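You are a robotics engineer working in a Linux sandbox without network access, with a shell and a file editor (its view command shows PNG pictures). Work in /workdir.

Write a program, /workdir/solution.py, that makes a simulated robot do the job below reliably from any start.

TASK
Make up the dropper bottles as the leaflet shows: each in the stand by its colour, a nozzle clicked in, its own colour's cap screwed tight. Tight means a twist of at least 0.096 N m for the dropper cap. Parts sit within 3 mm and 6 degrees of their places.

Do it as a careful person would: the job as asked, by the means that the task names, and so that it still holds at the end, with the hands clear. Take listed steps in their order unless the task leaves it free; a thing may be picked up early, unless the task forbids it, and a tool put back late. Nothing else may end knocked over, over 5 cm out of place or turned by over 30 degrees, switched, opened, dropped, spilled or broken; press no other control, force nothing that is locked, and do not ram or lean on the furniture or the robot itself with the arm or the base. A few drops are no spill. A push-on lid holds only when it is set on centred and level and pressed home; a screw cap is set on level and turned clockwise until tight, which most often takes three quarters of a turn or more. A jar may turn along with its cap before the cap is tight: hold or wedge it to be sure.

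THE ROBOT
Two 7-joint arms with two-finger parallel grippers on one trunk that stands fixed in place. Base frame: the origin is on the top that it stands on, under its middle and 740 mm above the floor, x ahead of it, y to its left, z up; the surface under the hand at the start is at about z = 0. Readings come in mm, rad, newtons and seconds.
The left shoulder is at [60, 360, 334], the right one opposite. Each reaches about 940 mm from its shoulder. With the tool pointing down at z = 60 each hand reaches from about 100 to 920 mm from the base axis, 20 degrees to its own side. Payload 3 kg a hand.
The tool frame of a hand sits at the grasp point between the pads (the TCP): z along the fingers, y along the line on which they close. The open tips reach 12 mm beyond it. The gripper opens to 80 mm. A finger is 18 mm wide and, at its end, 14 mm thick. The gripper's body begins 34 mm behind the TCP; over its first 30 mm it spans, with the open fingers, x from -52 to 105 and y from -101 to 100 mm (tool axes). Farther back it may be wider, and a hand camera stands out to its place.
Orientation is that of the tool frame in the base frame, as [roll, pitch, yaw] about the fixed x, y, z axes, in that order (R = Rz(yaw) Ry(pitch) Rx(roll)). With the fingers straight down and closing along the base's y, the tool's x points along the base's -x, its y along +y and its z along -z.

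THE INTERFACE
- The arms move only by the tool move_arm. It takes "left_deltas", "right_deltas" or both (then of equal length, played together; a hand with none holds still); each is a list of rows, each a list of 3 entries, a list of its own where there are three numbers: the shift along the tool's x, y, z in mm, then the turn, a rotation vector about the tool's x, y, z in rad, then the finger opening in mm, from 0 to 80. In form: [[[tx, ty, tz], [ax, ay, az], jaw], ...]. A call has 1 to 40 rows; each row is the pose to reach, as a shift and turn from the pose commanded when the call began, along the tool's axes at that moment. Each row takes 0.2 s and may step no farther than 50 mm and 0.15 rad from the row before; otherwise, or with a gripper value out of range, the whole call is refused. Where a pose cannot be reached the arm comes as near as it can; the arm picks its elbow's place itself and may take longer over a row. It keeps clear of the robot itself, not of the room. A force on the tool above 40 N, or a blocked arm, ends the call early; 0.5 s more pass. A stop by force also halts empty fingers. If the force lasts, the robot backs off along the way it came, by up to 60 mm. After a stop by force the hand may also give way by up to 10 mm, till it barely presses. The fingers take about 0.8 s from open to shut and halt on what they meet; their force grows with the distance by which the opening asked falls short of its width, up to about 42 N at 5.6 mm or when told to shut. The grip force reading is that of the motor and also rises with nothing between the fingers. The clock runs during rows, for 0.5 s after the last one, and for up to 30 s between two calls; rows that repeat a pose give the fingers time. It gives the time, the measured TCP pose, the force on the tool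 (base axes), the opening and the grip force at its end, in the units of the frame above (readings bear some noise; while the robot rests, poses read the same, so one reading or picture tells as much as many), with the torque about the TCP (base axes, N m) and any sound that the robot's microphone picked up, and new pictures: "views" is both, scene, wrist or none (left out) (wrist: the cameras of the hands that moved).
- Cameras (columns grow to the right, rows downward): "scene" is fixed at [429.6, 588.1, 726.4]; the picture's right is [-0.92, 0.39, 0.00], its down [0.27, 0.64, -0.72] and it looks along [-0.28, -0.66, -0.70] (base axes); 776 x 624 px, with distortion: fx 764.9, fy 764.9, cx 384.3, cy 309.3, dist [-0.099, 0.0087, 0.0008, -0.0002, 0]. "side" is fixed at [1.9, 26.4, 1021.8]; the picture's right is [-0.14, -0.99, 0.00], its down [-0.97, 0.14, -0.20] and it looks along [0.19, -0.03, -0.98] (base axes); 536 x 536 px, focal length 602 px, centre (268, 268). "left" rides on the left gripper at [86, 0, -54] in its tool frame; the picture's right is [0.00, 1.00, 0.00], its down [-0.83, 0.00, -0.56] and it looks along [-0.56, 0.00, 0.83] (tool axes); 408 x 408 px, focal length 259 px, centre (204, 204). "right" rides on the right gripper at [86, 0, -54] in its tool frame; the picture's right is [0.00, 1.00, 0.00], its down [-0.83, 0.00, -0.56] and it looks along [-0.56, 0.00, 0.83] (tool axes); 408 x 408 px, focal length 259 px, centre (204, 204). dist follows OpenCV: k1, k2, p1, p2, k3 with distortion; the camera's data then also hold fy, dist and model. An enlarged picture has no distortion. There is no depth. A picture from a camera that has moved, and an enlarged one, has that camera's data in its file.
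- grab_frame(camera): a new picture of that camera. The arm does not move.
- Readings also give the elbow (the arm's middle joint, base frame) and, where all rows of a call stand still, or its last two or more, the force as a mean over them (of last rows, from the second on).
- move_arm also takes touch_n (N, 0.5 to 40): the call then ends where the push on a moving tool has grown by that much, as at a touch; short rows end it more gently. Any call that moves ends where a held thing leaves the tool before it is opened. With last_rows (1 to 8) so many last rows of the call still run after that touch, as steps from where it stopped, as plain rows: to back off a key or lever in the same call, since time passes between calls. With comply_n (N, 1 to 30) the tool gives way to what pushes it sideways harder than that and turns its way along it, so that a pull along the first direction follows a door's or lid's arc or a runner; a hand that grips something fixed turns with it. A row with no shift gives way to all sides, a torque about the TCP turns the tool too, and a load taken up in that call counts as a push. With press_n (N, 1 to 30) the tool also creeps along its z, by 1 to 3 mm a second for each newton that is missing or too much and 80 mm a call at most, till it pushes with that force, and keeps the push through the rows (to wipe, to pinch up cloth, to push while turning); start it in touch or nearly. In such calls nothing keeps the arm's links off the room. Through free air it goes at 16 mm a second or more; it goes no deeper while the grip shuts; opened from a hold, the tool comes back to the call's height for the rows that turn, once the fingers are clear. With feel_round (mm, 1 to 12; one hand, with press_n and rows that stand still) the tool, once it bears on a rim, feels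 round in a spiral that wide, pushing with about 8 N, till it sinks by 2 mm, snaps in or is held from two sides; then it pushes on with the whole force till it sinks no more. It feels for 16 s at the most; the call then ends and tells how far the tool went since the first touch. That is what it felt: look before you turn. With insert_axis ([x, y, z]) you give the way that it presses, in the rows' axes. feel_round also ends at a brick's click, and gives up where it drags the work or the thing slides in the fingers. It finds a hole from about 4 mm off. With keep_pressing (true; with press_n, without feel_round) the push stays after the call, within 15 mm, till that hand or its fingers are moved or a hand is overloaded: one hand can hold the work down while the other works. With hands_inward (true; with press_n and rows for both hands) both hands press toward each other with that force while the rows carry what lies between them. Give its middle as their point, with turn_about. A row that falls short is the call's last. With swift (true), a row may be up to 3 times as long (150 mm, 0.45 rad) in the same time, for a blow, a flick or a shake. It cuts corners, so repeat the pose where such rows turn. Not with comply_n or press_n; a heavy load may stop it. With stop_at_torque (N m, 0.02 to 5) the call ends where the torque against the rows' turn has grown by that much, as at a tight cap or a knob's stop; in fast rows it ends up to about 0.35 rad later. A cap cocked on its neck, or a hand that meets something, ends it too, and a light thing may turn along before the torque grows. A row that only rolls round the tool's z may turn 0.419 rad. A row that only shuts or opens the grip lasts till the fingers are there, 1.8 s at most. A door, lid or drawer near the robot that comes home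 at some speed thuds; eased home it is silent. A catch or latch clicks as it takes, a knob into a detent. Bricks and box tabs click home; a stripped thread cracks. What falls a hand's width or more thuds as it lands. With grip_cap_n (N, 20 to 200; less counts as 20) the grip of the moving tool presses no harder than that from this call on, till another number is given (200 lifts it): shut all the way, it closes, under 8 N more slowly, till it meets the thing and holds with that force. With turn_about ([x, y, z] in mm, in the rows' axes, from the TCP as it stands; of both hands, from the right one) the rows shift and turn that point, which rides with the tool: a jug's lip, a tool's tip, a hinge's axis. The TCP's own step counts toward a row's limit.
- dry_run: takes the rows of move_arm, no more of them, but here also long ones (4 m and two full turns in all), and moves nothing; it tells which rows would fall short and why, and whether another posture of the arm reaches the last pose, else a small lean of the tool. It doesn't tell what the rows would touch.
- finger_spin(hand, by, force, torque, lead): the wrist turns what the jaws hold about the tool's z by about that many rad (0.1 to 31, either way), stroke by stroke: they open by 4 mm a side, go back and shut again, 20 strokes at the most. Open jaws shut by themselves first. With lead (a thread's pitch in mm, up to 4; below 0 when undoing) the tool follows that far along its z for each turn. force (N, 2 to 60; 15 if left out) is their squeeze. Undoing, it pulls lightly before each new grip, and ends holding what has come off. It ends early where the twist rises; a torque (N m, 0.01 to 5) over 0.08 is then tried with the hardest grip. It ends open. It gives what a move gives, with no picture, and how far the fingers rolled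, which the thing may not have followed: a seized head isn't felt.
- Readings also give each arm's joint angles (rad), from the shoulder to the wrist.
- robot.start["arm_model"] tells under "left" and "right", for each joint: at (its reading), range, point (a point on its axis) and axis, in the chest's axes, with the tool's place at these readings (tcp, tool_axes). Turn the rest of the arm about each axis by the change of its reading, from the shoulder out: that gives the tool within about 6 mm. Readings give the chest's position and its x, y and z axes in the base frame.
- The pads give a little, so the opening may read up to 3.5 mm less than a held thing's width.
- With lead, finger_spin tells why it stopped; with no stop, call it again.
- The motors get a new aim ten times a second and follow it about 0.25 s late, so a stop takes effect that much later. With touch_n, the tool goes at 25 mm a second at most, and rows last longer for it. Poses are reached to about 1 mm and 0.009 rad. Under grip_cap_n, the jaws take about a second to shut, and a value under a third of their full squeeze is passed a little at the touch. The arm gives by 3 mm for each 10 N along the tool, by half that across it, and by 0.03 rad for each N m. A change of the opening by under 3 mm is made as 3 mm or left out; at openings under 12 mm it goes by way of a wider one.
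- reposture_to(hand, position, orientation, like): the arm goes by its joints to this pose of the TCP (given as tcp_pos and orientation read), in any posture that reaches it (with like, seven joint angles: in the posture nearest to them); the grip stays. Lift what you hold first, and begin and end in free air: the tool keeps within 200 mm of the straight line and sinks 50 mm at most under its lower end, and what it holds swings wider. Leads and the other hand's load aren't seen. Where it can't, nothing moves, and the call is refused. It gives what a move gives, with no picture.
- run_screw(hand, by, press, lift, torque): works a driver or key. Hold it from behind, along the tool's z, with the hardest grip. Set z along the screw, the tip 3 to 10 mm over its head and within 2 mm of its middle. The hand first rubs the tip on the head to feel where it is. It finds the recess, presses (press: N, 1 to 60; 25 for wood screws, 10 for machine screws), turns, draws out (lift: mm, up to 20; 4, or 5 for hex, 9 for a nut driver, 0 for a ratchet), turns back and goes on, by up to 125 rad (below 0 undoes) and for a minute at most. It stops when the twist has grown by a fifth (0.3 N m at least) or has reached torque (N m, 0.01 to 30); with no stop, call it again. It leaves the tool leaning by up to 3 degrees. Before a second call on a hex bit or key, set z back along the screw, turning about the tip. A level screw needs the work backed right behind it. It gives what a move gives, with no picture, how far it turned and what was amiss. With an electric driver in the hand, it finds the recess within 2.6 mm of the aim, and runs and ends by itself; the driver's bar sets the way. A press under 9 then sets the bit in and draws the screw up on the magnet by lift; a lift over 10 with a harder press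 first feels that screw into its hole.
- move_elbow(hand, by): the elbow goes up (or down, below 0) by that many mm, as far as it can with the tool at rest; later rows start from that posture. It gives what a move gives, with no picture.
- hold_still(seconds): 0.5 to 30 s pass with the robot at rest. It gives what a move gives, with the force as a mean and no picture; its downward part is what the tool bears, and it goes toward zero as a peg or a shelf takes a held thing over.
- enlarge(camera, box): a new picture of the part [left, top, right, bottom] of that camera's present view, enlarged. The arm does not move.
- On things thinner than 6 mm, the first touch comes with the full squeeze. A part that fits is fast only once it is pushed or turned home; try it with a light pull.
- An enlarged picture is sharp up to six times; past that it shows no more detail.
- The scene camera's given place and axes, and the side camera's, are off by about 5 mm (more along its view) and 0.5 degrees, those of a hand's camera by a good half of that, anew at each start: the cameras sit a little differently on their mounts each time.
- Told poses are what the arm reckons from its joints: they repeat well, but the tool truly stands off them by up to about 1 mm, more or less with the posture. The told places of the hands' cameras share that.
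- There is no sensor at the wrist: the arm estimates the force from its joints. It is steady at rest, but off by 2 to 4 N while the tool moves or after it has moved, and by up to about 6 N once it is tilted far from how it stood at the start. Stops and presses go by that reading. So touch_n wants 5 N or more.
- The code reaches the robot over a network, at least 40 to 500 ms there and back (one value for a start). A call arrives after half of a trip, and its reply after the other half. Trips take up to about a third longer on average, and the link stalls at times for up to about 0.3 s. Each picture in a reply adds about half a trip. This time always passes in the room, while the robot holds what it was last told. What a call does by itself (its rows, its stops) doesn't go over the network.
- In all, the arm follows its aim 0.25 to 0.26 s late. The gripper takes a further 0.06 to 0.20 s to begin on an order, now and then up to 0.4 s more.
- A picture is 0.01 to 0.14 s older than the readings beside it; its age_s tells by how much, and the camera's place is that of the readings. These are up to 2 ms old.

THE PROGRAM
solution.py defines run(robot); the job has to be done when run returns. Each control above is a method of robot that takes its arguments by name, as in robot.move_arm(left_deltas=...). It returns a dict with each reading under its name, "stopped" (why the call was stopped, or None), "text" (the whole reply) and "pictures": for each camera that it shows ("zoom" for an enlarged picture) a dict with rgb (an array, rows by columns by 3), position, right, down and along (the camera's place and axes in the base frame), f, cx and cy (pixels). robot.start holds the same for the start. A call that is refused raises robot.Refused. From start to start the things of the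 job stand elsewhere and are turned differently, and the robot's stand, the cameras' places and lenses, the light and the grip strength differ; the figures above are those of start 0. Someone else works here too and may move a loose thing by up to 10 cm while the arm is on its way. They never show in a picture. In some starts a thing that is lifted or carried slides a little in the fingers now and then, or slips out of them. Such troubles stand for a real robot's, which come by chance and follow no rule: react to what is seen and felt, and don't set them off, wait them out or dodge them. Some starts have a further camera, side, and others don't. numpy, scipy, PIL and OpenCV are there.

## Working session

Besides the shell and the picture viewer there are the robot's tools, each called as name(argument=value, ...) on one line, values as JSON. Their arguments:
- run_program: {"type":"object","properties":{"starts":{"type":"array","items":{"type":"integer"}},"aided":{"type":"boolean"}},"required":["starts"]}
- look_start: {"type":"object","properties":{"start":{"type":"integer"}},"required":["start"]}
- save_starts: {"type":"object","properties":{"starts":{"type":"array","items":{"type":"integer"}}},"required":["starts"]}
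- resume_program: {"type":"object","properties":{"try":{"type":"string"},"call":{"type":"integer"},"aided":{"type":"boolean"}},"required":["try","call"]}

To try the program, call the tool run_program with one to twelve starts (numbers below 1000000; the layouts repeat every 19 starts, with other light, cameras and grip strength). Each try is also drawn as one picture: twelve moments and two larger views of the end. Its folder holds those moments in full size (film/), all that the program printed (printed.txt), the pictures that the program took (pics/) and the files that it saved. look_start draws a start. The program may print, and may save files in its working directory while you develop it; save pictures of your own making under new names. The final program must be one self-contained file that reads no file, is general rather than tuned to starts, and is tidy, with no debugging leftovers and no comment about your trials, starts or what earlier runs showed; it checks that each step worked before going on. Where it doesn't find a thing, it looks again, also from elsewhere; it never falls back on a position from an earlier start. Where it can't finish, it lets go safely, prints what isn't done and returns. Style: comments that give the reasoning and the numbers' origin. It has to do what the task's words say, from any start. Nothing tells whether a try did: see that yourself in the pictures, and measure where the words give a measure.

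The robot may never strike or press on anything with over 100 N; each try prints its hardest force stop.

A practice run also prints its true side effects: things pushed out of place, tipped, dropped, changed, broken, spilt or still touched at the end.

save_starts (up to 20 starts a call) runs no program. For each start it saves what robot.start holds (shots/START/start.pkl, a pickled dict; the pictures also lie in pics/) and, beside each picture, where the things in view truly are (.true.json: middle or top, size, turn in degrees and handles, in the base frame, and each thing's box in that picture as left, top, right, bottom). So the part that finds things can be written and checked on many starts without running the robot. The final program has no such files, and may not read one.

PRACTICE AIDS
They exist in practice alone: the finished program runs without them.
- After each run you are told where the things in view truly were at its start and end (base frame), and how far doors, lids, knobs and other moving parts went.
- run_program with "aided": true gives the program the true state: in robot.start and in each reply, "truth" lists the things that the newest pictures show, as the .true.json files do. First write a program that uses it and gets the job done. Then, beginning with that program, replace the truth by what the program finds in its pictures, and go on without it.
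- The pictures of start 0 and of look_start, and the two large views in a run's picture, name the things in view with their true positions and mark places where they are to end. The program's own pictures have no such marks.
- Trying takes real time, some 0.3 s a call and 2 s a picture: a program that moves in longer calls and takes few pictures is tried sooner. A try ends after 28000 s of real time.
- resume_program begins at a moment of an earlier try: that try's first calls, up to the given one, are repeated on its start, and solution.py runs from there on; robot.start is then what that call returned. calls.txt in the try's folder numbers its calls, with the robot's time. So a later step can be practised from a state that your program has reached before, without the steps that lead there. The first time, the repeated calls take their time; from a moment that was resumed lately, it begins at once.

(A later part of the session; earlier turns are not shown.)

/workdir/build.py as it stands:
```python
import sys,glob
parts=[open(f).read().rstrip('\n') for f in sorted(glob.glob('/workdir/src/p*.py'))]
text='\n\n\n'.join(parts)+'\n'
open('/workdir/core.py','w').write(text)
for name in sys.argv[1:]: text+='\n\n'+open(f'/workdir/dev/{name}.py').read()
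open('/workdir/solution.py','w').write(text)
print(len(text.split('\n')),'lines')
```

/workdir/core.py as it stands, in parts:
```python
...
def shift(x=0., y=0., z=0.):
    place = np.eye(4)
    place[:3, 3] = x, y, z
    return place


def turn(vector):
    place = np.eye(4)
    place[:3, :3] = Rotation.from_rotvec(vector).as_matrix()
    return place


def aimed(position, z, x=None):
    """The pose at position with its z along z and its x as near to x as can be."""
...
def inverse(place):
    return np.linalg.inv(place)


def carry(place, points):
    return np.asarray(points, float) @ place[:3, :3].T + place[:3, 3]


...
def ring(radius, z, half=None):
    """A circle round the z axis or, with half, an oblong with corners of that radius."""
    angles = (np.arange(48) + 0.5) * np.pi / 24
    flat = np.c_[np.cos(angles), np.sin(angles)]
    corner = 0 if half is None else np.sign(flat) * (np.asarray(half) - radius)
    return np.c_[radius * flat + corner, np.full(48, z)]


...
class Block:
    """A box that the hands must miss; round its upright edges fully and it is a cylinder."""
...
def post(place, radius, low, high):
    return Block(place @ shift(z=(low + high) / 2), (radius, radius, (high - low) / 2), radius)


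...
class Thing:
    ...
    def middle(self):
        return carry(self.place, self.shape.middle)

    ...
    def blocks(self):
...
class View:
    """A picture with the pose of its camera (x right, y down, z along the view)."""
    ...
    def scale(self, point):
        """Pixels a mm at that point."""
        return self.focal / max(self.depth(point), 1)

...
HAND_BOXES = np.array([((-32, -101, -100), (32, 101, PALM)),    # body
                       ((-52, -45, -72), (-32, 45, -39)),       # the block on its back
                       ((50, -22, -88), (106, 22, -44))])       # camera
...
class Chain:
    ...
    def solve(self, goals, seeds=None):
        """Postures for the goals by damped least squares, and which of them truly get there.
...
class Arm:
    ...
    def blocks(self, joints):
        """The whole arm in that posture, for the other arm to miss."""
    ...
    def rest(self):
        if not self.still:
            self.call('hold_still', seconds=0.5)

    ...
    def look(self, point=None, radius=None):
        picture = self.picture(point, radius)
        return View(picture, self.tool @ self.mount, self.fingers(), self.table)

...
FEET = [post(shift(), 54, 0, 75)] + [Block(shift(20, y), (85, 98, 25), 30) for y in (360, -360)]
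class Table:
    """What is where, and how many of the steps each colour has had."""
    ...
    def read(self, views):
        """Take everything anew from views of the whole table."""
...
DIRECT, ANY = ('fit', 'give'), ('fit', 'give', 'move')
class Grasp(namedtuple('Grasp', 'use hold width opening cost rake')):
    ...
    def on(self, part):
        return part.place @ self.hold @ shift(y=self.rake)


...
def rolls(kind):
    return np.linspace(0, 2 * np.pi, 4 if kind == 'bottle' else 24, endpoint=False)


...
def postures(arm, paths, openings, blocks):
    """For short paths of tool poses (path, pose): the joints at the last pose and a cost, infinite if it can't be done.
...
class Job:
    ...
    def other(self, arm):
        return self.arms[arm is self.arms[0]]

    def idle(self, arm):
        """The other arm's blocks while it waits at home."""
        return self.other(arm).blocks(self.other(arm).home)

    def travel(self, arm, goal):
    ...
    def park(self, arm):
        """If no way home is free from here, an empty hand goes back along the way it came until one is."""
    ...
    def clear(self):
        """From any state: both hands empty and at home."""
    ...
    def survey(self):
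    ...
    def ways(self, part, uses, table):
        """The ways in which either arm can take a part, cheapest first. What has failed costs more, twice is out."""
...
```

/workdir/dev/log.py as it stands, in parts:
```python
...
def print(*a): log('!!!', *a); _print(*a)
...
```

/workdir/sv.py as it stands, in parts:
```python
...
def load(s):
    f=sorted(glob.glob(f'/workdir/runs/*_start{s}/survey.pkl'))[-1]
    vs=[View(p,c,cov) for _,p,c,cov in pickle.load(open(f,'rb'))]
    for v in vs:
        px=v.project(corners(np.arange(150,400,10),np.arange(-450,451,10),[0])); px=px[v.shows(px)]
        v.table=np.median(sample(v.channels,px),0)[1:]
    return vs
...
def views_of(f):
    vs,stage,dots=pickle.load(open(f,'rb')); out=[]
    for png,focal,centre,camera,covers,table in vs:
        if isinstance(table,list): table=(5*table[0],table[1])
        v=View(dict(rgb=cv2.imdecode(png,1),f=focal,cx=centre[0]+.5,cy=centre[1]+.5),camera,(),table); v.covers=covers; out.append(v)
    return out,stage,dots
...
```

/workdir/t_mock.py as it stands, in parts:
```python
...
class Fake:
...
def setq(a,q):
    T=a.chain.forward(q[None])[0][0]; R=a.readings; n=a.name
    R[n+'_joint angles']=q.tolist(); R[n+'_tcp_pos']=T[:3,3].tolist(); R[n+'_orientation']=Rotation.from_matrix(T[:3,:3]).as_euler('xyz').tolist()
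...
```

```bash
cd /workdir && cat > /tmp/e1.py <<'EOF'
from sv import *
import json
vs=[]
for k in range(1,18):
    v,stage,dots=views_of(f'runs/061_start73/survey{k}.pkl')
    if len(v)==8: vs=v[4:]; break
ims=[]
def show(rgb,project,scale,eye):
    p=np.array([30,0,55.]); c=project(p); h=110*scale(p); size=480
    M=np.array([[size/2/h,0,0],[0,size/2/h,0]]); M[:,2]=size/2-c*size/2/h
    im=cv2.warpAffine(np.ascontiguousarray(rgb[...,::-1]),M,(size,size),flags=cv2.INTER_CUBIC)
    im=np.clip((im/255.)**0.6*255,0,255).astype(np.uint8)
    def line(P,col):
        q=project(np.array(P,float))@M[:,:2].T+M[:,2]
        cv2.polylines(im,[q.round().astype(np.int32)],True,col,1)
    for z in (0,75): line(ring(54,z),(0,0,255))
    for z in (67,105): line([(76,-31,z),(76,31,z),(-116,31,z),(-116,-31,z)],(0,255,255))
    print(eye,c); ims.append(im)
for v in vs:
    show(v.rgb,v.project,v.scale,v.eye)
for n,cam in ((0,'scene'),(1,'scene'),(2,'scene'),(0,'side'),(5,'scene')):
    st=pickle.load(open(f'shots/{n}/start.pkl','rb')); P=st['pictures'][cam]
    R=np.array([P['right'],P['down'],P['along']]); e=np.array(P['position'])
    def project(q):
        l=(np.asarray(q)-e)@R.T; xy=l[...,:2]/l[...,2:]
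        if 'dist' in P and P['dist'] is not None:
            r2=(xy**2).sum(-1,keepdims=True); xy=xy*(1+P['dist'][0]*r2+P['dist'][1]*r2*r2)
        return xy*P['f']+(P['cx'],P['cy'])
    show(np.array(P['rgb']),project,lambda q:P['f']/((q-e)@R[2]),e)
while len(ims)%3: ims.append(ims[0]*0)
cv2.imwrite('v/mast.png',np.vstack([np.hstack(ims[k:k+3]) for k in range(0,len(ims),3)]))
EOF
PYTHONPATH=.:$PYTHONPATH python /tmp/e1.py
```

```text
[355.33 239.62 487.12] [161.68 -32.72]
[212.55 -30.13 419.01] [684.52   4.78]
[ 357.47 -242.54  496.35] [1052.65  -20.55]
[214.28  28.26 429.18] [546.42  23.91]
[429.6 588.1 726.4] [492.81 307.44]
[ 183.2 -811.4  599.4] [150.05 345.35]
[359.7 597.7 833.9] [620.88 366.72]
[   1.9   26.4 1021.8] [281.94 367.97]
[ 68.1 734.7 730.5] [673.58 394.55]
```

View /workdir/v/mast.png

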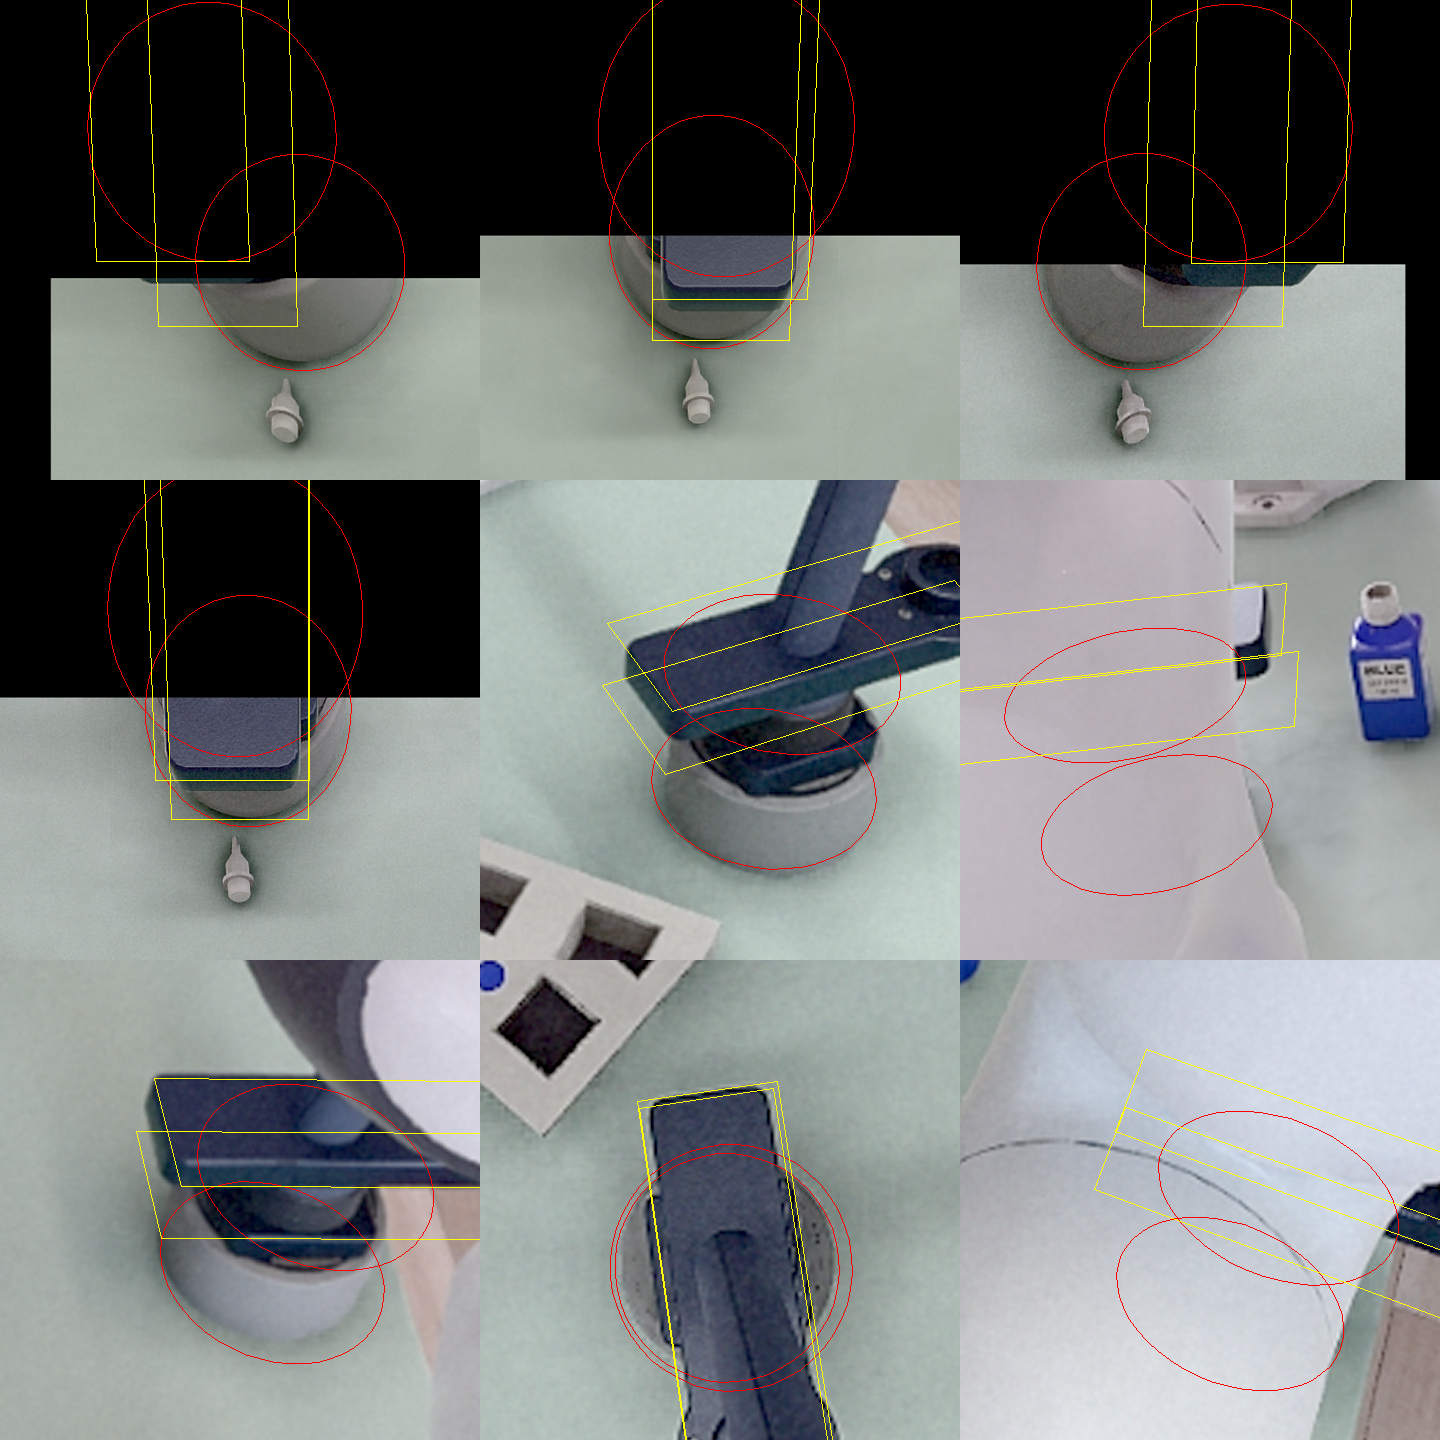

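```bash
cd /workdir && cat src/p1_geom.py | sed -n 1,98p; sed -n 1,311p src/p3_vision.py | grep -n "^def \|^class \|    def "; cat t_mock.py | head -60; cat dev/rake.py
```

```text
# ---------------------------------------------------------------- geometry

X, Y, Z = np.eye(3)


def unit(vector):
    return vector / np.linalg.norm(vector)


def shift(x=0., y=0., z=0.):
    place = np.eye(4)
    place[:3, 3] = x, y, z
    return place


def turn(vector):
    place = np.eye(4)
    place[:3, :3] = Rotation.from_rotvec(vector).as_matrix()
    return place


def aimed(position, z, x=None):
    """The pose at position with its z along z and its x as near to x as can be."""
    z = unit(np.asarray(z, float))
    x = np.asarray(x if x is not None else X if abs(z[0]) < 0.8 else Y, float)
    x = unit(x - z * (x @ z))
    place = shift(*position)
    place[:3, :3] = np.c_[x, np.cross(z, x), z]
    return place


def heading(angle, rise=0.):
    return np.array([np.cos(angle) * np.cos(rise), np.sin(angle) * np.cos(rise), np.sin(rise)])


def inverse(place):
    return np.linalg.inv(place)


def carry(place, points):
    return np.asarray(points, float) @ place[:3, :3].T + place[:3, 3]


def rotation_of(place):
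    return Rotation.from_matrix(place[..., :3, :3]).as_rotvec()


def turned_by(one, other):
    return np.arccos(np.clip(((one[:3, :3] * other[:3, :3]).sum() - 1) / 2, -1, 1))


def apart(one, other):
    """Distance and angle between two poses."""
    return np.linalg.norm(one[:3, 3] - other[:3, 3]), turned_by(one, other)


def angle_between(one, other):
    return np.arccos(np.clip(unit(one) @ unit(other), -1, 1))


def between(one, other, share):
    """The pose at that share of the straight way from one pose to the other."""
    step = inverse(one) @ other
    return one @ shift(*step[:3, 3] * share) @ turn(rotation_of(step) * share)


def ring(radius, z, half=None):
    """A circle round the z axis or, with half, an oblong with corners of that radius."""
    angles = (np.arange(48) + 0.5) * np.pi / 24
    flat = np.c_[np.cos(angles), np.sin(angles)]
    corner = 0 if half is None else np.sign(flat) * (np.asarray(half) - radius)
    return np.c_[radius * flat + corner, np.full(48, z)]


def lathe(*profile):
    return np.vstack([ring(*section) for section in profile])


def corners(xs, ys, zs):
    return np.array(list(itertools.product(xs, ys, zs)), float)


class Block:
    """A box that the hands must miss; round its upright edges fully and it is a cylinder."""

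    def __init__(self, place, half, rounding=0.):
        self.place, self.half, self.rounding = place, np.array(half, float), rounding

    def distance(self, points):
        out = np.abs((points - self.place[:3, 3]) @ self.place[:3, :3]) - self.half
        x, y = out[..., 0] + self.rounding, out[..., 1] + self.rounding
        side = np.hypot(np.maximum(x, 0), np.maximum(y, 0)) + np.minimum(np.maximum(x, y), 0) - self.rounding
        end = out[..., 2]
        return np.hypot(np.maximum(side, 0), np.maximum(end, 0)) + np.minimum(np.maximum(side, end), 0)


def post(place, radius, low, high):
    return Block(place @ shift(z=(low + high) / 2), (radius, radius, (high - low) / 2), radius)
3:class View:
6:    def __init__(self, picture, camera, covers=(), table=(0, 0)):
19:    def depth(self, points):
22:    def project(self, points):
26:    def scale(self, point):
30:    def ray(self, pixels):
34:    def on_level(self, pixels, height):
38:    def hull(self, points):
43:    def shows(self, pixels, margin=2):
50:    def hidden(self, points, blocks):
64:    def likeness(self, colour):
89:def ramp(values, low, high):
93:def sample(image, pixels):
100:def sides(hull):
106:def outside(hull, pixels):
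113:def outline(view, shape, place, blocks=()):
138:def find_edges(image, pixels, normals, reach):
159:def fit(views, shape, place, spread=FLAT, reach=3., blocks=(), axes=np.eye(3)):
198:def support(views, shape, place, blocks=()):
211:def sweep(view, likeness, shape, places, radius):
249:def finger_lines(opening):
262:def calibrate(shots):
267:    def lines_in(view, opening, margin):
283:    def seat(errors):
286:    def openings(errors):
302:        def misses(errors):
from sv import *
import sys,core,traceback
class Fake:
    class Refused(Exception): pass
    def __init__(s,n):
        R=pickle.load(open(sorted(glob.glob(f'/workdir/runs/*_start{n}/readings.pkl'))[-1],'rb')); s.start=dict(R,pictures=None)
def setq(a,q):
    T=a.chain.forward(q[None])[0][0]; R=a.readings; n=a.name
    R[n+'_joint angles']=q.tolist(); R[n+'_tcp_pos']=T[:3,3].tolist(); R[n+'_orientation']=Rotation.from_matrix(T[:3,:3]).as_euler('xyz').tolist()
LOG=[]
def follow(a,poses,**k):
    for p in poses[::3]+[poses[-1]] if isinstance(poses,list) else list(poses[::3])+[poses[-1]]:
        q,ok=a.chain.solve([p],a.joints)
        if not ok[0]: LOG.append('SHORT')
        setq(a,q[0])
Arm.follow=follow; Arm.repose=lambda a,q:(LOG.append(">"),setq(a,q[-1])); Arm.rest=lambda a:None; Arm.settle=lambda a,g,**k:a.move(g)
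def grip(a,o,f=200): a.jaw=o; a.readings[a.name+'_grip_width']=o
Arm.grip=grip; Arm.look=lambda *a:None
Job.close=lambda s,a,p,w:a.grip(w or 15); Job.measure_fixtures=lambda *a:None
def mr(s,p,v,r=8):
    if r>8 and abs(p.axis[2])<.9: p.place=p.laid_flat().place
Job.measure_resting=mr
Job.measure_held=lambda s,h,v:h.held.place; Job.measure_seat=lambda s,a,k,c:s.table.seat(k,c); Job.look_at_seat=lambda s,a,k,c,seat,*r:seat
Job.check_hold=lambda s,a,p:p
Job.lower=lambda s,a,g:(a.move(g),0)[1]; Job.press=lambda s,a:True
def screw(s,a,c,seat): LOG.append(f'roll{sum(free_roll(a,s.table.blocks(c)+s.idle(a))):.1f}'); return seat
Job.screw=screw
_take=Job.take
def take(s,p,w): LOG.append(f'\n   {p}{p.middle[:2].round()} {w.arm.name[0]}:{w.grasp.use}/{w.grasp.width:.0f}/{w.cost:.1f}'); _take(s,p,w)
Job.take=take
_pd=Job.put_down
def pd(s,a,*r): _pd(s,a,*r); LOG.append(f'PUT{s.table.parts[-1].middle[:2].round()}')
Job.put_down=pd
_m=core.meeting
def m(g,t,n,b):
    r=_m(g,t,n,b); LOG.append(f'meet{g.chain.forward(r[0][None])[0][0][:3,3].round()}'); return r
core.meeting=m
def sim(n,T):
    J=Job(Fake(n)); J.table=T; LOG.clear(); t0=time.time()
    for a in J.arms: setq(a,a.home)
    J.survey=lambda:None
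    try: J.work(); J.clear(); res='ok'
    except Trouble as e: res=f'TROUBLE {e}'
    return res,time.time()-t0
if __name__=='__main__':
    for n in map(int,sys.argv[2:]):
        res,t=sim(n,pickle.load(open(f'v/world{n}.pkl','rb')))
        text=' '.join(LOG).replace('> ','>')
        print('==',n,res,round(t),text if sys.argv[1]=='v' else ''.join('\n'+l for l in text.split('\n') if 'PUT' in l or 'SHORT' in l or (res!='ok' and text.endswith(l))))
def run(robot):
    job = Job(robot); job.clear(); job.survey(); T = job.table
    _grasps = grasps
    rng = np.random.default_rng(int(robot.start['left_tcp_pos'][1]))
    for kind in ('nozzle', 'cap'):
        lying = [p for p in T.parts if p.kind == kind and abs(p.axis[2]) < 0.5]
        if not lying: continue
        part = min(lying, key=lambda p: np.linalg.norm(p.middle[:2] - (350, -250)))
        job.relocate(part); part = T.parts[-1]
        for skew, share in ((0, 1), (90, 1), (45, 1), (0, .5), (20, 1), (70, 1), (45, .5)):
            def only(part, uses):
                G = _grasps(part, uses)
                if 'move' not in uses: return G
                return [g for g in G if g.rake and (g.opening > 79) == (share == 1)
                        and abs(np.degrees(np.arcsin(min(abs(g.on(part)[:3, 1] @ heading(part.azimuth)), 1))) - skew) < 8]
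            info = f'{kind} skew {skew} share {share}'
            try:
                globals()['grasps'] = only
                job.failures.clear(); ways = job.ways(part, ['move'], T)
                if not ways: print('no way', info); globals()['grasps'] = _grasps; continue
                way = ways[0]; arm = way.arm; before = part.middle
                info += f' rake {way.grasp.rake:.0f} tip {np.sign(way.grasp.rake) * way.grasp.on(part)[:3, 1] @ heading(part.azimuth):.2f} width {way.grasp.width:.1f}'
                job.take(part, way); w = arm.opening
                globals()['grasps'] = _grasps
                job.put_down(arm); part = T.parts[-1]
                print('HELD', info, w, f'axis {part.axis.round(2)} at {part.middle.round()}')
            except Trouble as e:
                globals()['grasps'] = _grasps; spot = before; job.clear(); job.survey()
                part = min((p for p in T.parts if p.kind == kind), key=lambda p: np.linalg.norm(p.middle - spot))
                print('FAILED', info, e, f'moved {np.linalg.norm(part.middle - spot):.0f}')
    job.clear()
```

```bash
cd /workdir && cat > dev/mast.py <<'EOF'
def run(robot):
    import pickle
    job = Job(robot); job.clear(); job.survey(); T = job.table; out = []
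    foot = np.array([40, 0, 60.])
    for eye in ((270, 0, 190), (300, 0, 230), (200, 150, 200), (200, -150, 200), (150, 190, 190), (150, -190, 190), (160, 0, 300), (240, 90, 150), (240, -90, 150)):
        eye = np.array(eye, float); options = []
        for arm in job.arms:
            paths = [[aimed(eye, foot - eye) @ turn(Z * roll) @ inverse(arm.mount)] for roll in rolls('cap')]
            joints, costs = postures(arm, paths, 80, T.blocks() + job.idle(arm))
            options += zip(costs + 0.2 * np.abs(joints - arm.joints).max(1), itertools.repeat(arm), joints)
        cost, arm, joints = min(options, key=first)
        print(eye, cost)
        if cost < 4:
            with contextlib.suppress(Changed):
                job.park(job.other(arm)); job.travel(arm, joints)
                v = arm.look(foot, 85)
                out.append((cv2.imencode('.png', v.rgb)[1], v.focal, v.centre, v.camera, v.covers, v.table))
    pickle.dump(out, open('mast.pkl', 'wb'))
    job.clear()
EOF
sed -n 1,20p src/p3_vision.py; python build.py mast
```

```text
# ---------------------------------------------------------------- pictures and outline fitting

class View:
    """A picture with the pose of its camera (x right, y down, z along the view)."""

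    def __init__(self, picture, camera, covers=(), table=(0, 0)):
        """covers: convex pieces in front of all else. table: the table's green and warm in this camera."""
        self.rgb, self.focal, self.camera, self.table = picture['rgb'], picture['f'], camera, table
        self.centre = np.array([picture['cx'], picture['cy']]) - 0.5    # pixel k spans k to k + 1
        self.size = np.array(self.rgb.shape[1::-1])
        self.eye = camera[:3, 3]
        # Differences of logarithms keep a surface's colour the same in light and shade.
        red, green, blue = cv2.split(np.log(cv2.GaussianBlur(self.rgb.astype(np.float32), (0, 0), 0.8) + 8))
        # Light, green and warm. White differs from the table by only 0.1 in green, so that is raised above shadows.
        self.channels = cv2.merge([(red + green + blue) / 3, 5 * (green - (red + blue) / 2), red - blue])
        self.covers = [self.hull(cover)[1] for cover in covers]
        self.maps = {}

    def depth(self, points):
        return (points - self.eye) @ self.camera[:3, 2]
2226 lines
```

run_program(starts=[44], aided=true)

```text
start 44: the program ran to its end; ended at 142 s after 112 calls; force stops 0; side effects: none; picture: runs/062_start44/film.png
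truly, at the start (base frame, mm): bottle stand middle [257.0, 11.0, 13.0], turned -154.0 degrees; paint bottle middle [90.0, 156.0, 39.0], turned -97.0 degrees; paint bottle middle [446.0, 189.0, 39.0], turned -82.0 degrees; paint bottle middle [287.0, 207.0, 39.0], turned 149.0 degrees; dropper nozzle middle [417.0, 10.0, 6.0], turned 158.0 degrees; dropper cap middle [488.0, -328.0, 13.0], turned 4.0 degrees; dropper nozzle middle [456.0, -127.0, 6.0], turned -50.0 degrees; dropper cap middle [206.0, -234.0, 13.0], turned 48.0 degrees; dropper nozzle middle [476.0, -268.0, 6.0], turned -62.0 degrees; dropper cap middle [378.0, -305.0, 13.0], turned -96.0 degrees; box lid middle [595.0, 460.0, 147.0], turned -90.0 degrees; storage box middle [595.0, 460.0, 76.0], turned -90.0 degrees; paint pot middle [630.0, -470.0, 44.0], turned -93.0 degrees; dropper leaflet middle [609.0, 6.0, 133.0], turned -88.0 degrees; paint pot middle [580.0, -560.0, 44.0], turned -66.0 degrees; nozzle holder middle [330.0, -175.0, 8.0], turned -90.0 degrees
truly, at the end (base frame, mm): bottle stand middle [257.0, 11.0, 13.0], turned -154.0 degrees; paint bottle middle [90.0, 156.0, 39.0], turned -97.0 degrees; paint bottle middle [446.0, 189.0, 39.0], turned -82.0 degrees; paint bottle middle [287.0, 207.0, 39.0], turned 149.0 degrees; dropper nozzle middle [417.0, 10.0, 6.0], turned 158.0 degrees; dropper cap middle [488.0, -328.0, 13.0], turned 4.0 degrees; dropper nozzle middle [456.0, -127.0, 6.0], turned -50.0 degrees; dropper cap middle [206.0, -234.0, 13.0], turned 48.0 degrees; dropper nozzle middle [476.0, -268.0, 6.0], turned -62.0 degrees; dropper cap middle [378.0, -305.0, 13.0], turned -96.0 degrees
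[270.   0. 190.] 0.23486091845115764
[300.   0. 230.] 0.011854642983529062
[200. 150. 200.] 0.1705184933889659
[ 200. -150.  200.] 0.16913855233982242
[150. 190. 190.] 0.399350148860726
[ 150. -190.  190.] 0.28666450279640826
[160.   0. 300.] 0.1704445791463808
[240.  90. 150.] 0.27886634739958005
[240. -90. 150.] 0.15862567686912052
```

```bash
cd /workdir && python build.py >/dev/null; cat > /tmp/e2.py <<'EOF'
from sv import *
vs=[]
for png,focal,centre,camera,covers,table in pickle.load(open('runs/062_start44/mast.pkl','rb')):
    v=View(dict(rgb=cv2.imdecode(png,1),f=focal,cx=centre[0]+.5,cy=centre[1]+.5),camera,(),table); vs.append(v)
ims=[]
for v in vs:
    size=480; s=size/v.rgb.shape[0]
    im=cv2.resize(np.ascontiguousarray(v.rgb[...,::-1]),(size,size),interpolation=cv2.INTER_CUBIC)
    im=np.clip((im/255.)**0.6*255,0,255).astype(np.uint8)
    def line(P,col):
        q=(v.project(np.array(P,float))+.5)*s-.5
        cv2.polylines(im,[(q*16).round().astype(np.int32)],True,col,1,cv2.LINE_AA,4)
    for r,z in ((50,0),(50,40)): line(ring(r,z),(0,0,255))
    for z in (40,55): line([(33,-33,z),(33,33,z),(-33,33,z),(-33,-33,z)],(0,255,0))
    for z in (80,100): line([(72,-27,z),(72,27,z),(-30,27,z),(-30,-27,z)],(0,255,255))
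    ims.append(im)
cv2.imwrite('v/mast.png',np.vstack([np.hstack(ims[k:k+3]) for k in range(0,len(ims),3)]))
EOF
PYTHONPATH=.:$PYTHONPATH python /tmp/e2.py
```

```text
(no output)
```

View /workdir/v/mast.png

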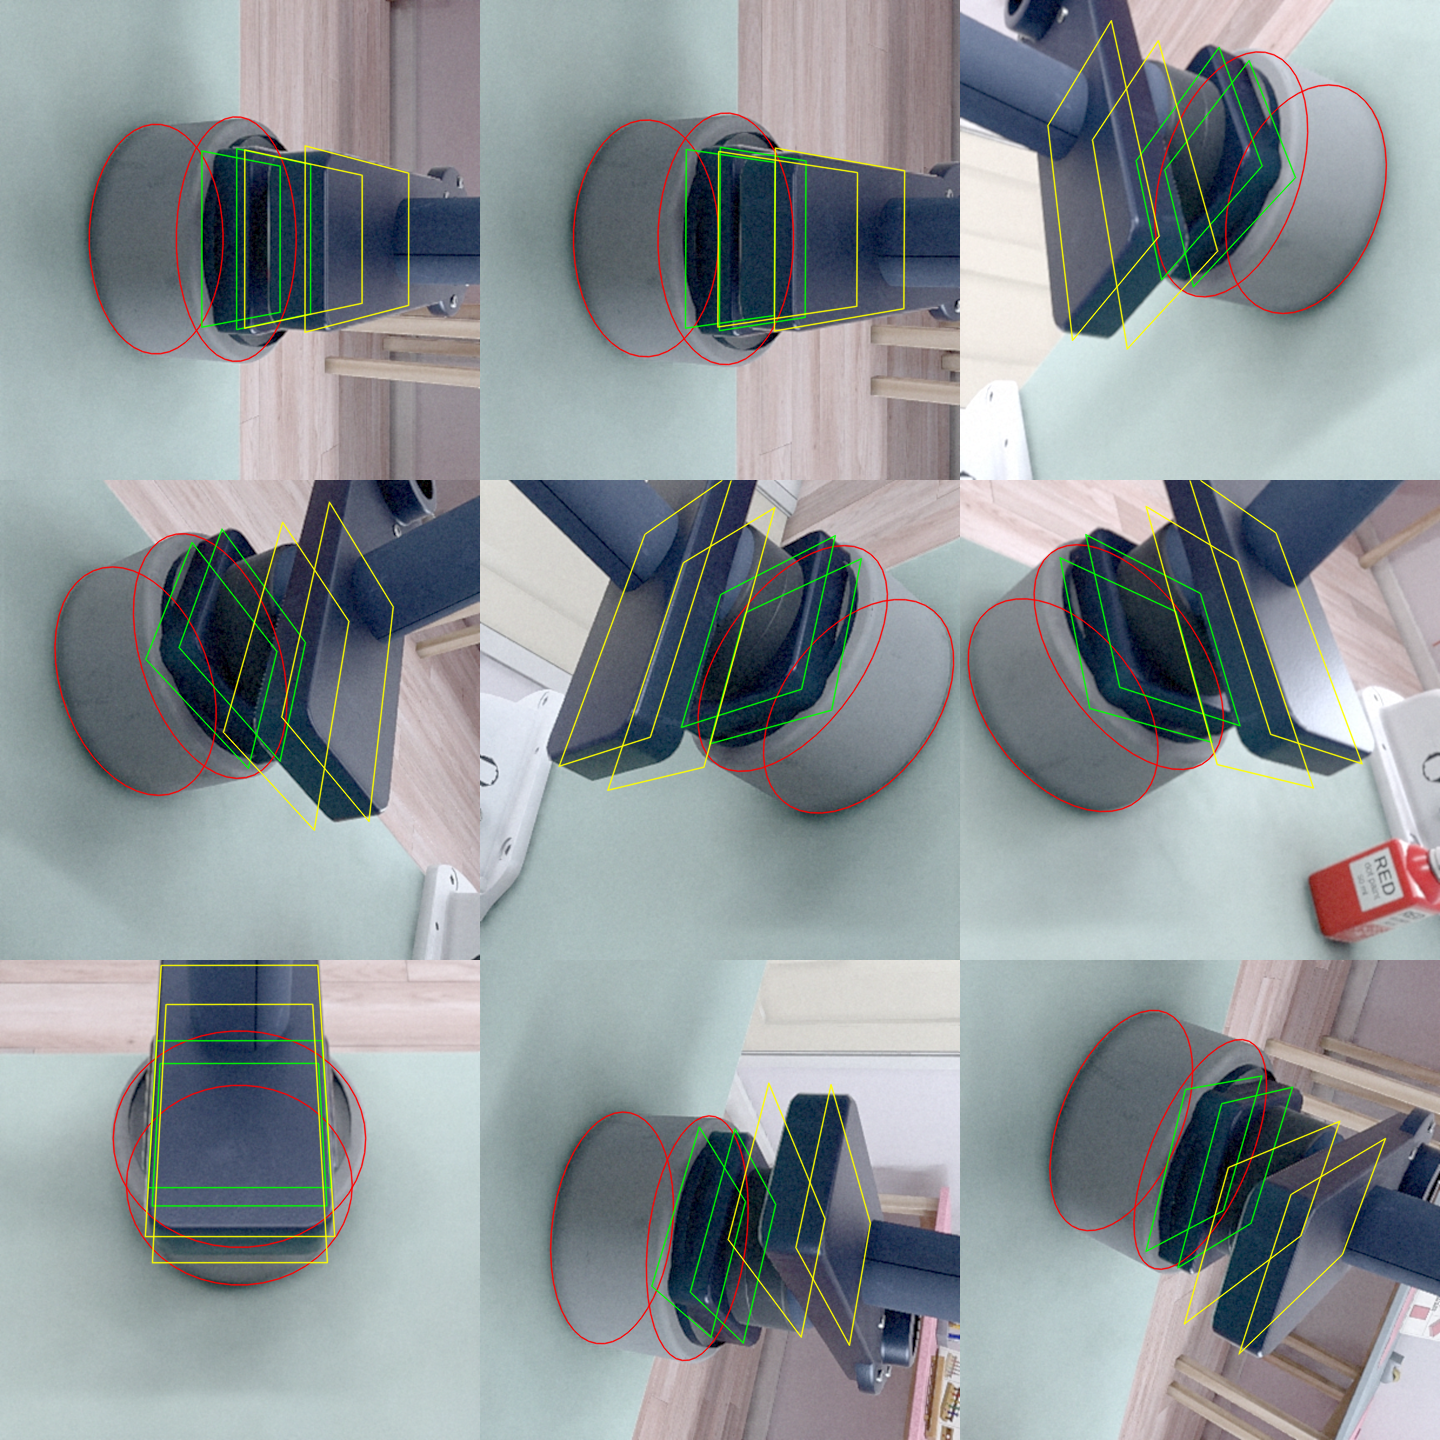

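```bash
cd /workdir && cat > /tmp/e3.py <<'EOF'
from sv import *
vs=[]
for png,focal,centre,camera,covers,table in pickle.load(open('runs/062_start44/mast.pkl','rb')):
    v=View(dict(rgb=cv2.imdecode(png,1),f=focal,cx=centre[0]+.5,cy=centre[1]+.5),camera,(),table); vs.append(v)
ims=[]
B=shift(71,0,97.5)@turn(-0.1*Y)
for v in vs:
    size=480; s=size/v.rgb.shape[0]
    im=cv2.resize(np.ascontiguousarray(v.rgb[...,::-1]),(size,size),interpolation=cv2.INTER_CUBIC)
    im=np.clip((im/255.)**0.6*255,0,255).astype(np.uint8)
    def line(P,col):
        q=(v.project(np.array(P,float))+.5)*s-.5
        cv2.polylines(im,[(q*16).round().astype(np.int32)],True,col,1,cv2.LINE_AA,4)
    for z in (-10,10): line(carry(B,[(0,-27,z),(0,27,z),(-100,27,z),(-100,-27,z)]),(0,255,255))
    ims.append(im)
cv2.imwrite('v/mast.png',np.vstack([np.hstack([ims[k] for k in r]) for r in ((0,2,4),(6,7,8))]))
EOF
PYTHONPATH=.:$PYTHONPATH python /tmp/e3.py
```

```text
(no output)
```

View /workdir/v/mast.png

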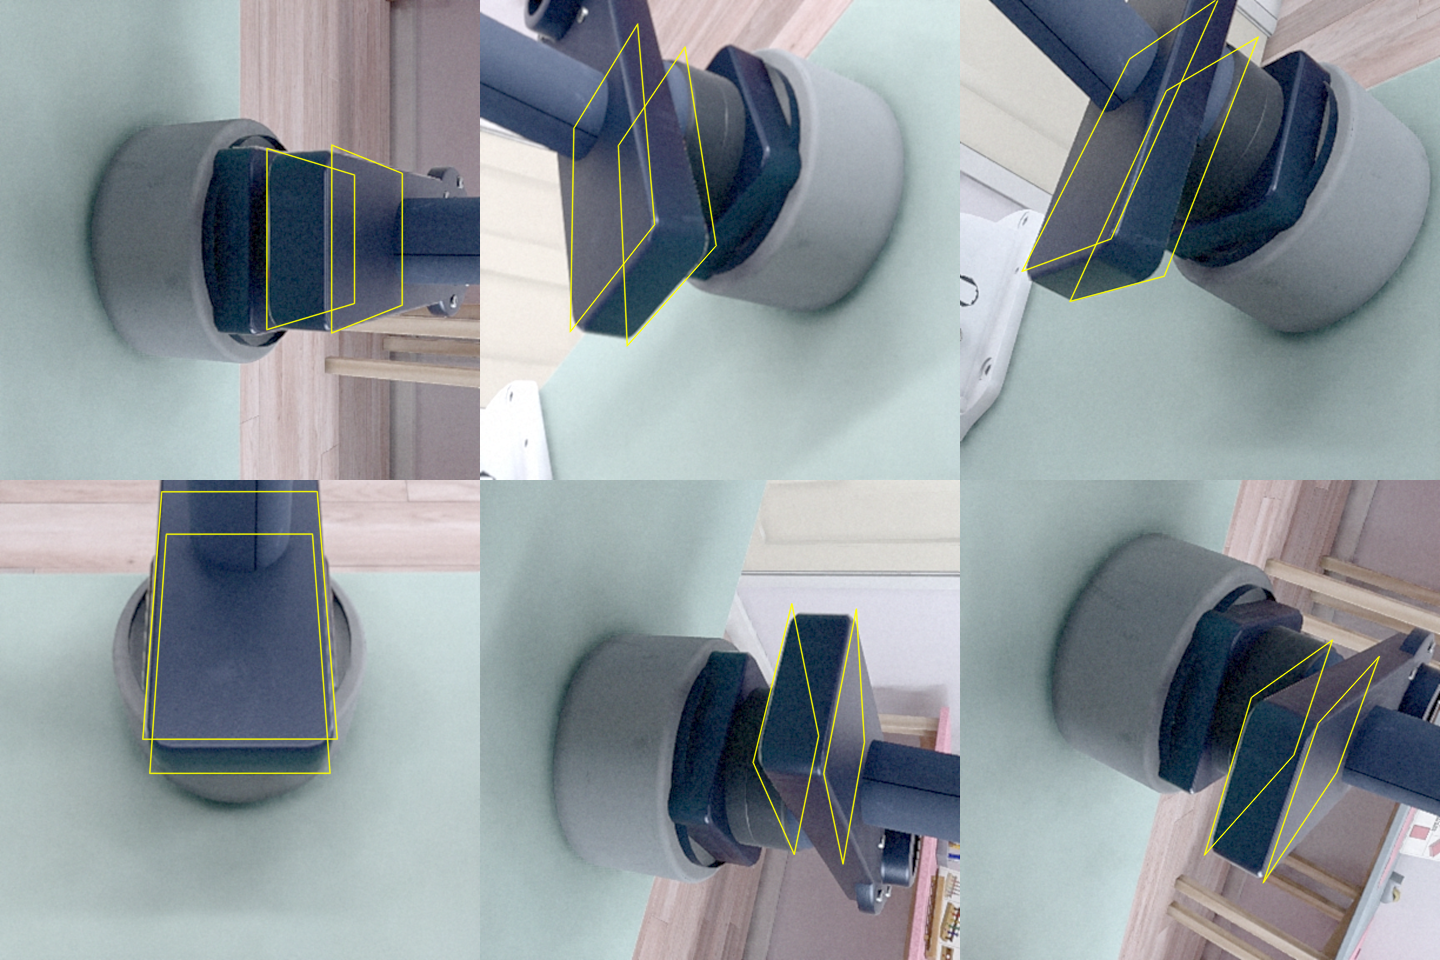

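```bash
cd /workdir && cat > /tmp/e4.py <<'EOF'
from t_mock import *
import core,os
if not os.path.exists('/tmp/w73.pkl'):
    vs,stage,dots=views_of('runs/061_start73/survey2.pkl'); T=Table(); T.read(vs); pickle.dump(T,open('/tmp/w73.pkl','wb'))
T=pickle.load(open('/tmp/w73.pkl','rb'))
J=Job(Fake(73)); J.table=T
for a in J.arms: setq(a,a.home)
q=min(T.parts,key=lambda p:p.middle[0]); print(q,q.middle,q.axis)
def test(name):
    t0=time.time(); w=J.ways(q,ANY,T); print(name,len(w),f'{time.time()-t0:.0f}s')
    for x in w[:4]:
        g=x.grasp.on(q); print('   ',round(x.cost,1),x.arm.name,g[:3,3],g[:3,2],g[:3,0],x.grasp.width,x.grasp.rake)
test('old')
core.BRACKET=Block(shift(-22,0,97),(94,27,9.5),5)
core.FEET=[post(shift(),50.5,0,41),Block(shift(z=44),(34,34,44),8)]+core.FEET[1:]
test('new')
EOF
PYTHONPATH=.:$PYTHONPATH python /tmp/e4.py
```

```text
nozzle [76.63 -7.49  5.62] [-0.96 -0.08 -0.27]
old 0 7s
new 6 8s
    13.6 right [101.41 -21.12  15.82] [-0.72 -0.06 -0.7 ] [-0.69 -0.05  0.72] 13.22071626226424 -15.19482093443394
    13.6 left [101.41 -21.12  15.82] [-0.72 -0.06 -0.7 ] [-0.69 -0.05  0.72] 13.22071626226424 -15.19482093443394
    15.5 right [102.6  -36.27  15.82] [-0.72 -0.06 -0.7 ] [-0.69 -0.05  0.72] 13.22071626226424 -30.38964186886788
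    15.5 left [102.6  -36.27  15.82] [-0.72 -0.06 -0.7 ] [-0.69 -0.05  0.72] 13.22071626226424 -30.38964186886788
```

```bash
cd /workdir && cat > dev/hand.py <<'EOF'
def run(robot):
    import pickle
    job = Job(robot); job.clear(); job.survey(); T = job.table; out = []
    left, right = job.arms
    for roll, tilt in ((0, 0), (0.6, 0), (-0.6, 0), (1.57, 0), (-1.57, 0), (0, 0.5)):
        tool = shift(330, 130, 260) @ turn(X * -tilt) @ turn(Z * roll) @ turn(Y * np.pi)
        job.park(right)
        job.travel(left, left.chain.solve([tool])[0][0]); left.rest()
        aim = carry(left.tool, (25, 0, -55))
        eye = aim + (0, -300, -10); options = []
        paths = [[aimed(eye, aim - eye) @ turn(Z * r) @ inverse(right.mount)] for r in rolls('cap')]
        joints, costs = postures(right, paths, 80, T.blocks() + left.blocks(left.joints))
        k = (costs + 0.2 * np.abs(joints - right.joints).max(1)).argmin(); print(roll, costs[k])
        if costs[k] < 5:
            with contextlib.suppress(Changed):
                job.travel(right, joints[k])
                v = right.look(aim, 115)
                out.append((cv2.imencode('.png', v.rgb)[1], v.focal, v.centre, v.camera, left.tool, v.table))
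    pickle.dump(out, open('hand.pkl', 'wb'))
    job.park(right); job.clear()
EOF
python build.py hand
```

```text
2227 lines
```

run_program(starts=[44], aided=true)

```text
start 44: the program ran to its end; ended at 149 s after 109 calls; force stops 0; side effects: none; picture: runs/063_start44/film.png
truly, at the start (base frame, mm): bottle stand middle [257.0, 11.0, 13.0], turned -154.0 degrees; paint bottle middle [90.0, 156.0, 39.0], turned -97.0 degrees; paint bottle middle [446.0, 189.0, 39.0], turned -82.0 degrees; paint bottle middle [287.0, 207.0, 39.0], turned 149.0 degrees; dropper nozzle middle [417.0, 10.0, 6.0], turned 158.0 degrees; dropper cap middle [488.0, -328.0, 13.0], turned 4.0 degrees; dropper nozzle middle [456.0, -127.0, 6.0], turned -50.0 degrees; dropper cap middle [206.0, -234.0, 13.0], turned 48.0 degrees; dropper nozzle middle [476.0, -268.0, 6.0], turned -62.0 degrees; dropper cap middle [378.0, -305.0, 13.0], turned -96.0 degrees; box lid middle [595.0, 460.0, 147.0], turned -90.0 degrees; storage box middle [595.0, 460.0, 76.0], turned -90.0 degrees; paint pot middle [630.0, -470.0, 44.0], turned -93.0 degrees; dropper leaflet middle [609.0, 6.0, 133.0], turned -88.0 degrees; paint pot middle [580.0, -560.0, 44.0], turned -66.0 degrees; nozzle holder middle [330.0, -175.0, 8.0], turned -90.0 degrees
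truly, at the end (base frame, mm): bottle stand middle [257.0, 11.0, 13.0], turned -154.0 degrees; paint bottle middle [90.0, 156.0, 39.0], turned -97.0 degrees; paint bottle middle [446.0, 189.0, 39.0], turned -82.0 degrees; paint bottle middle [287.0, 207.0, 39.0], turned 149.0 degrees; dropper nozzle middle [417.0, 10.0, 6.0], turned 158.0 degrees; dropper cap middle [488.0, -328.0, 13.0], turned 4.0 degrees; dropper nozzle middle [456.0, -127.0, 6.0], turned -50.0 degrees; dropper cap middle [206.0, -234.0, 13.0], turned 48.0 degrees; dropper nozzle middle [476.0, -268.0, 6.0], turned -62.0 degrees; dropper cap middle [378.0, -305.0, 13.0], turned -96.0 degrees
0 0.0
0.6 0.0
-0.6 0.0
1.57 0.0
-1.57 0.0
0 0.0
```

```bash
cd /workdir && python build.py >/dev/null; cat > /tmp/e5.py <<'EOF'
from sv import *
ims=[]
for png,focal,centre,camera,tool,table in pickle.load(open('runs/063_start44/hand.pkl','rb')):
    v=View(dict(rgb=cv2.imdecode(png,1),f=focal,cx=centre[0]+.5,cy=centre[1]+.5),camera,(),table)
    size=520; s=size/v.rgb.shape[0]
    im=cv2.resize(np.ascontiguousarray(v.rgb[...,::-1]),(size,size),interpolation=cv2.INTER_CUBIC)
    im=np.clip((im/255.)**0.7*255,0,255).astype(np.uint8)
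    def line(P,col):
        q=(v.project(carry(tool,np.array(P,float)))+.5)*s-.5
        cv2.polylines(im,[(q*16).round().astype(np.int32)],True,col,1,cv2.LINE_AA,4)
    for (lo,hi),col in zip(HAND_BOXES,((0,0,255),(0,255,0),(0,255,255))):
        for y in (lo[1],hi[1]): line([(lo[0],y,lo[2]),(hi[0],y,lo[2]),(hi[0],y,hi[2]),(lo[0],y,hi[2])],col)
    ims.append(im)
while len(ims)%3: ims.append(ims[0]*0)
cv2.imwrite('v/hand.png',np.vstack([np.hstack(ims[k:k+3]) for k in range(0,len(ims),3)]))
EOF
PYTHONPATH=.:$PYTHONPATH python /tmp/e5.py
```

```text
(no output)
```

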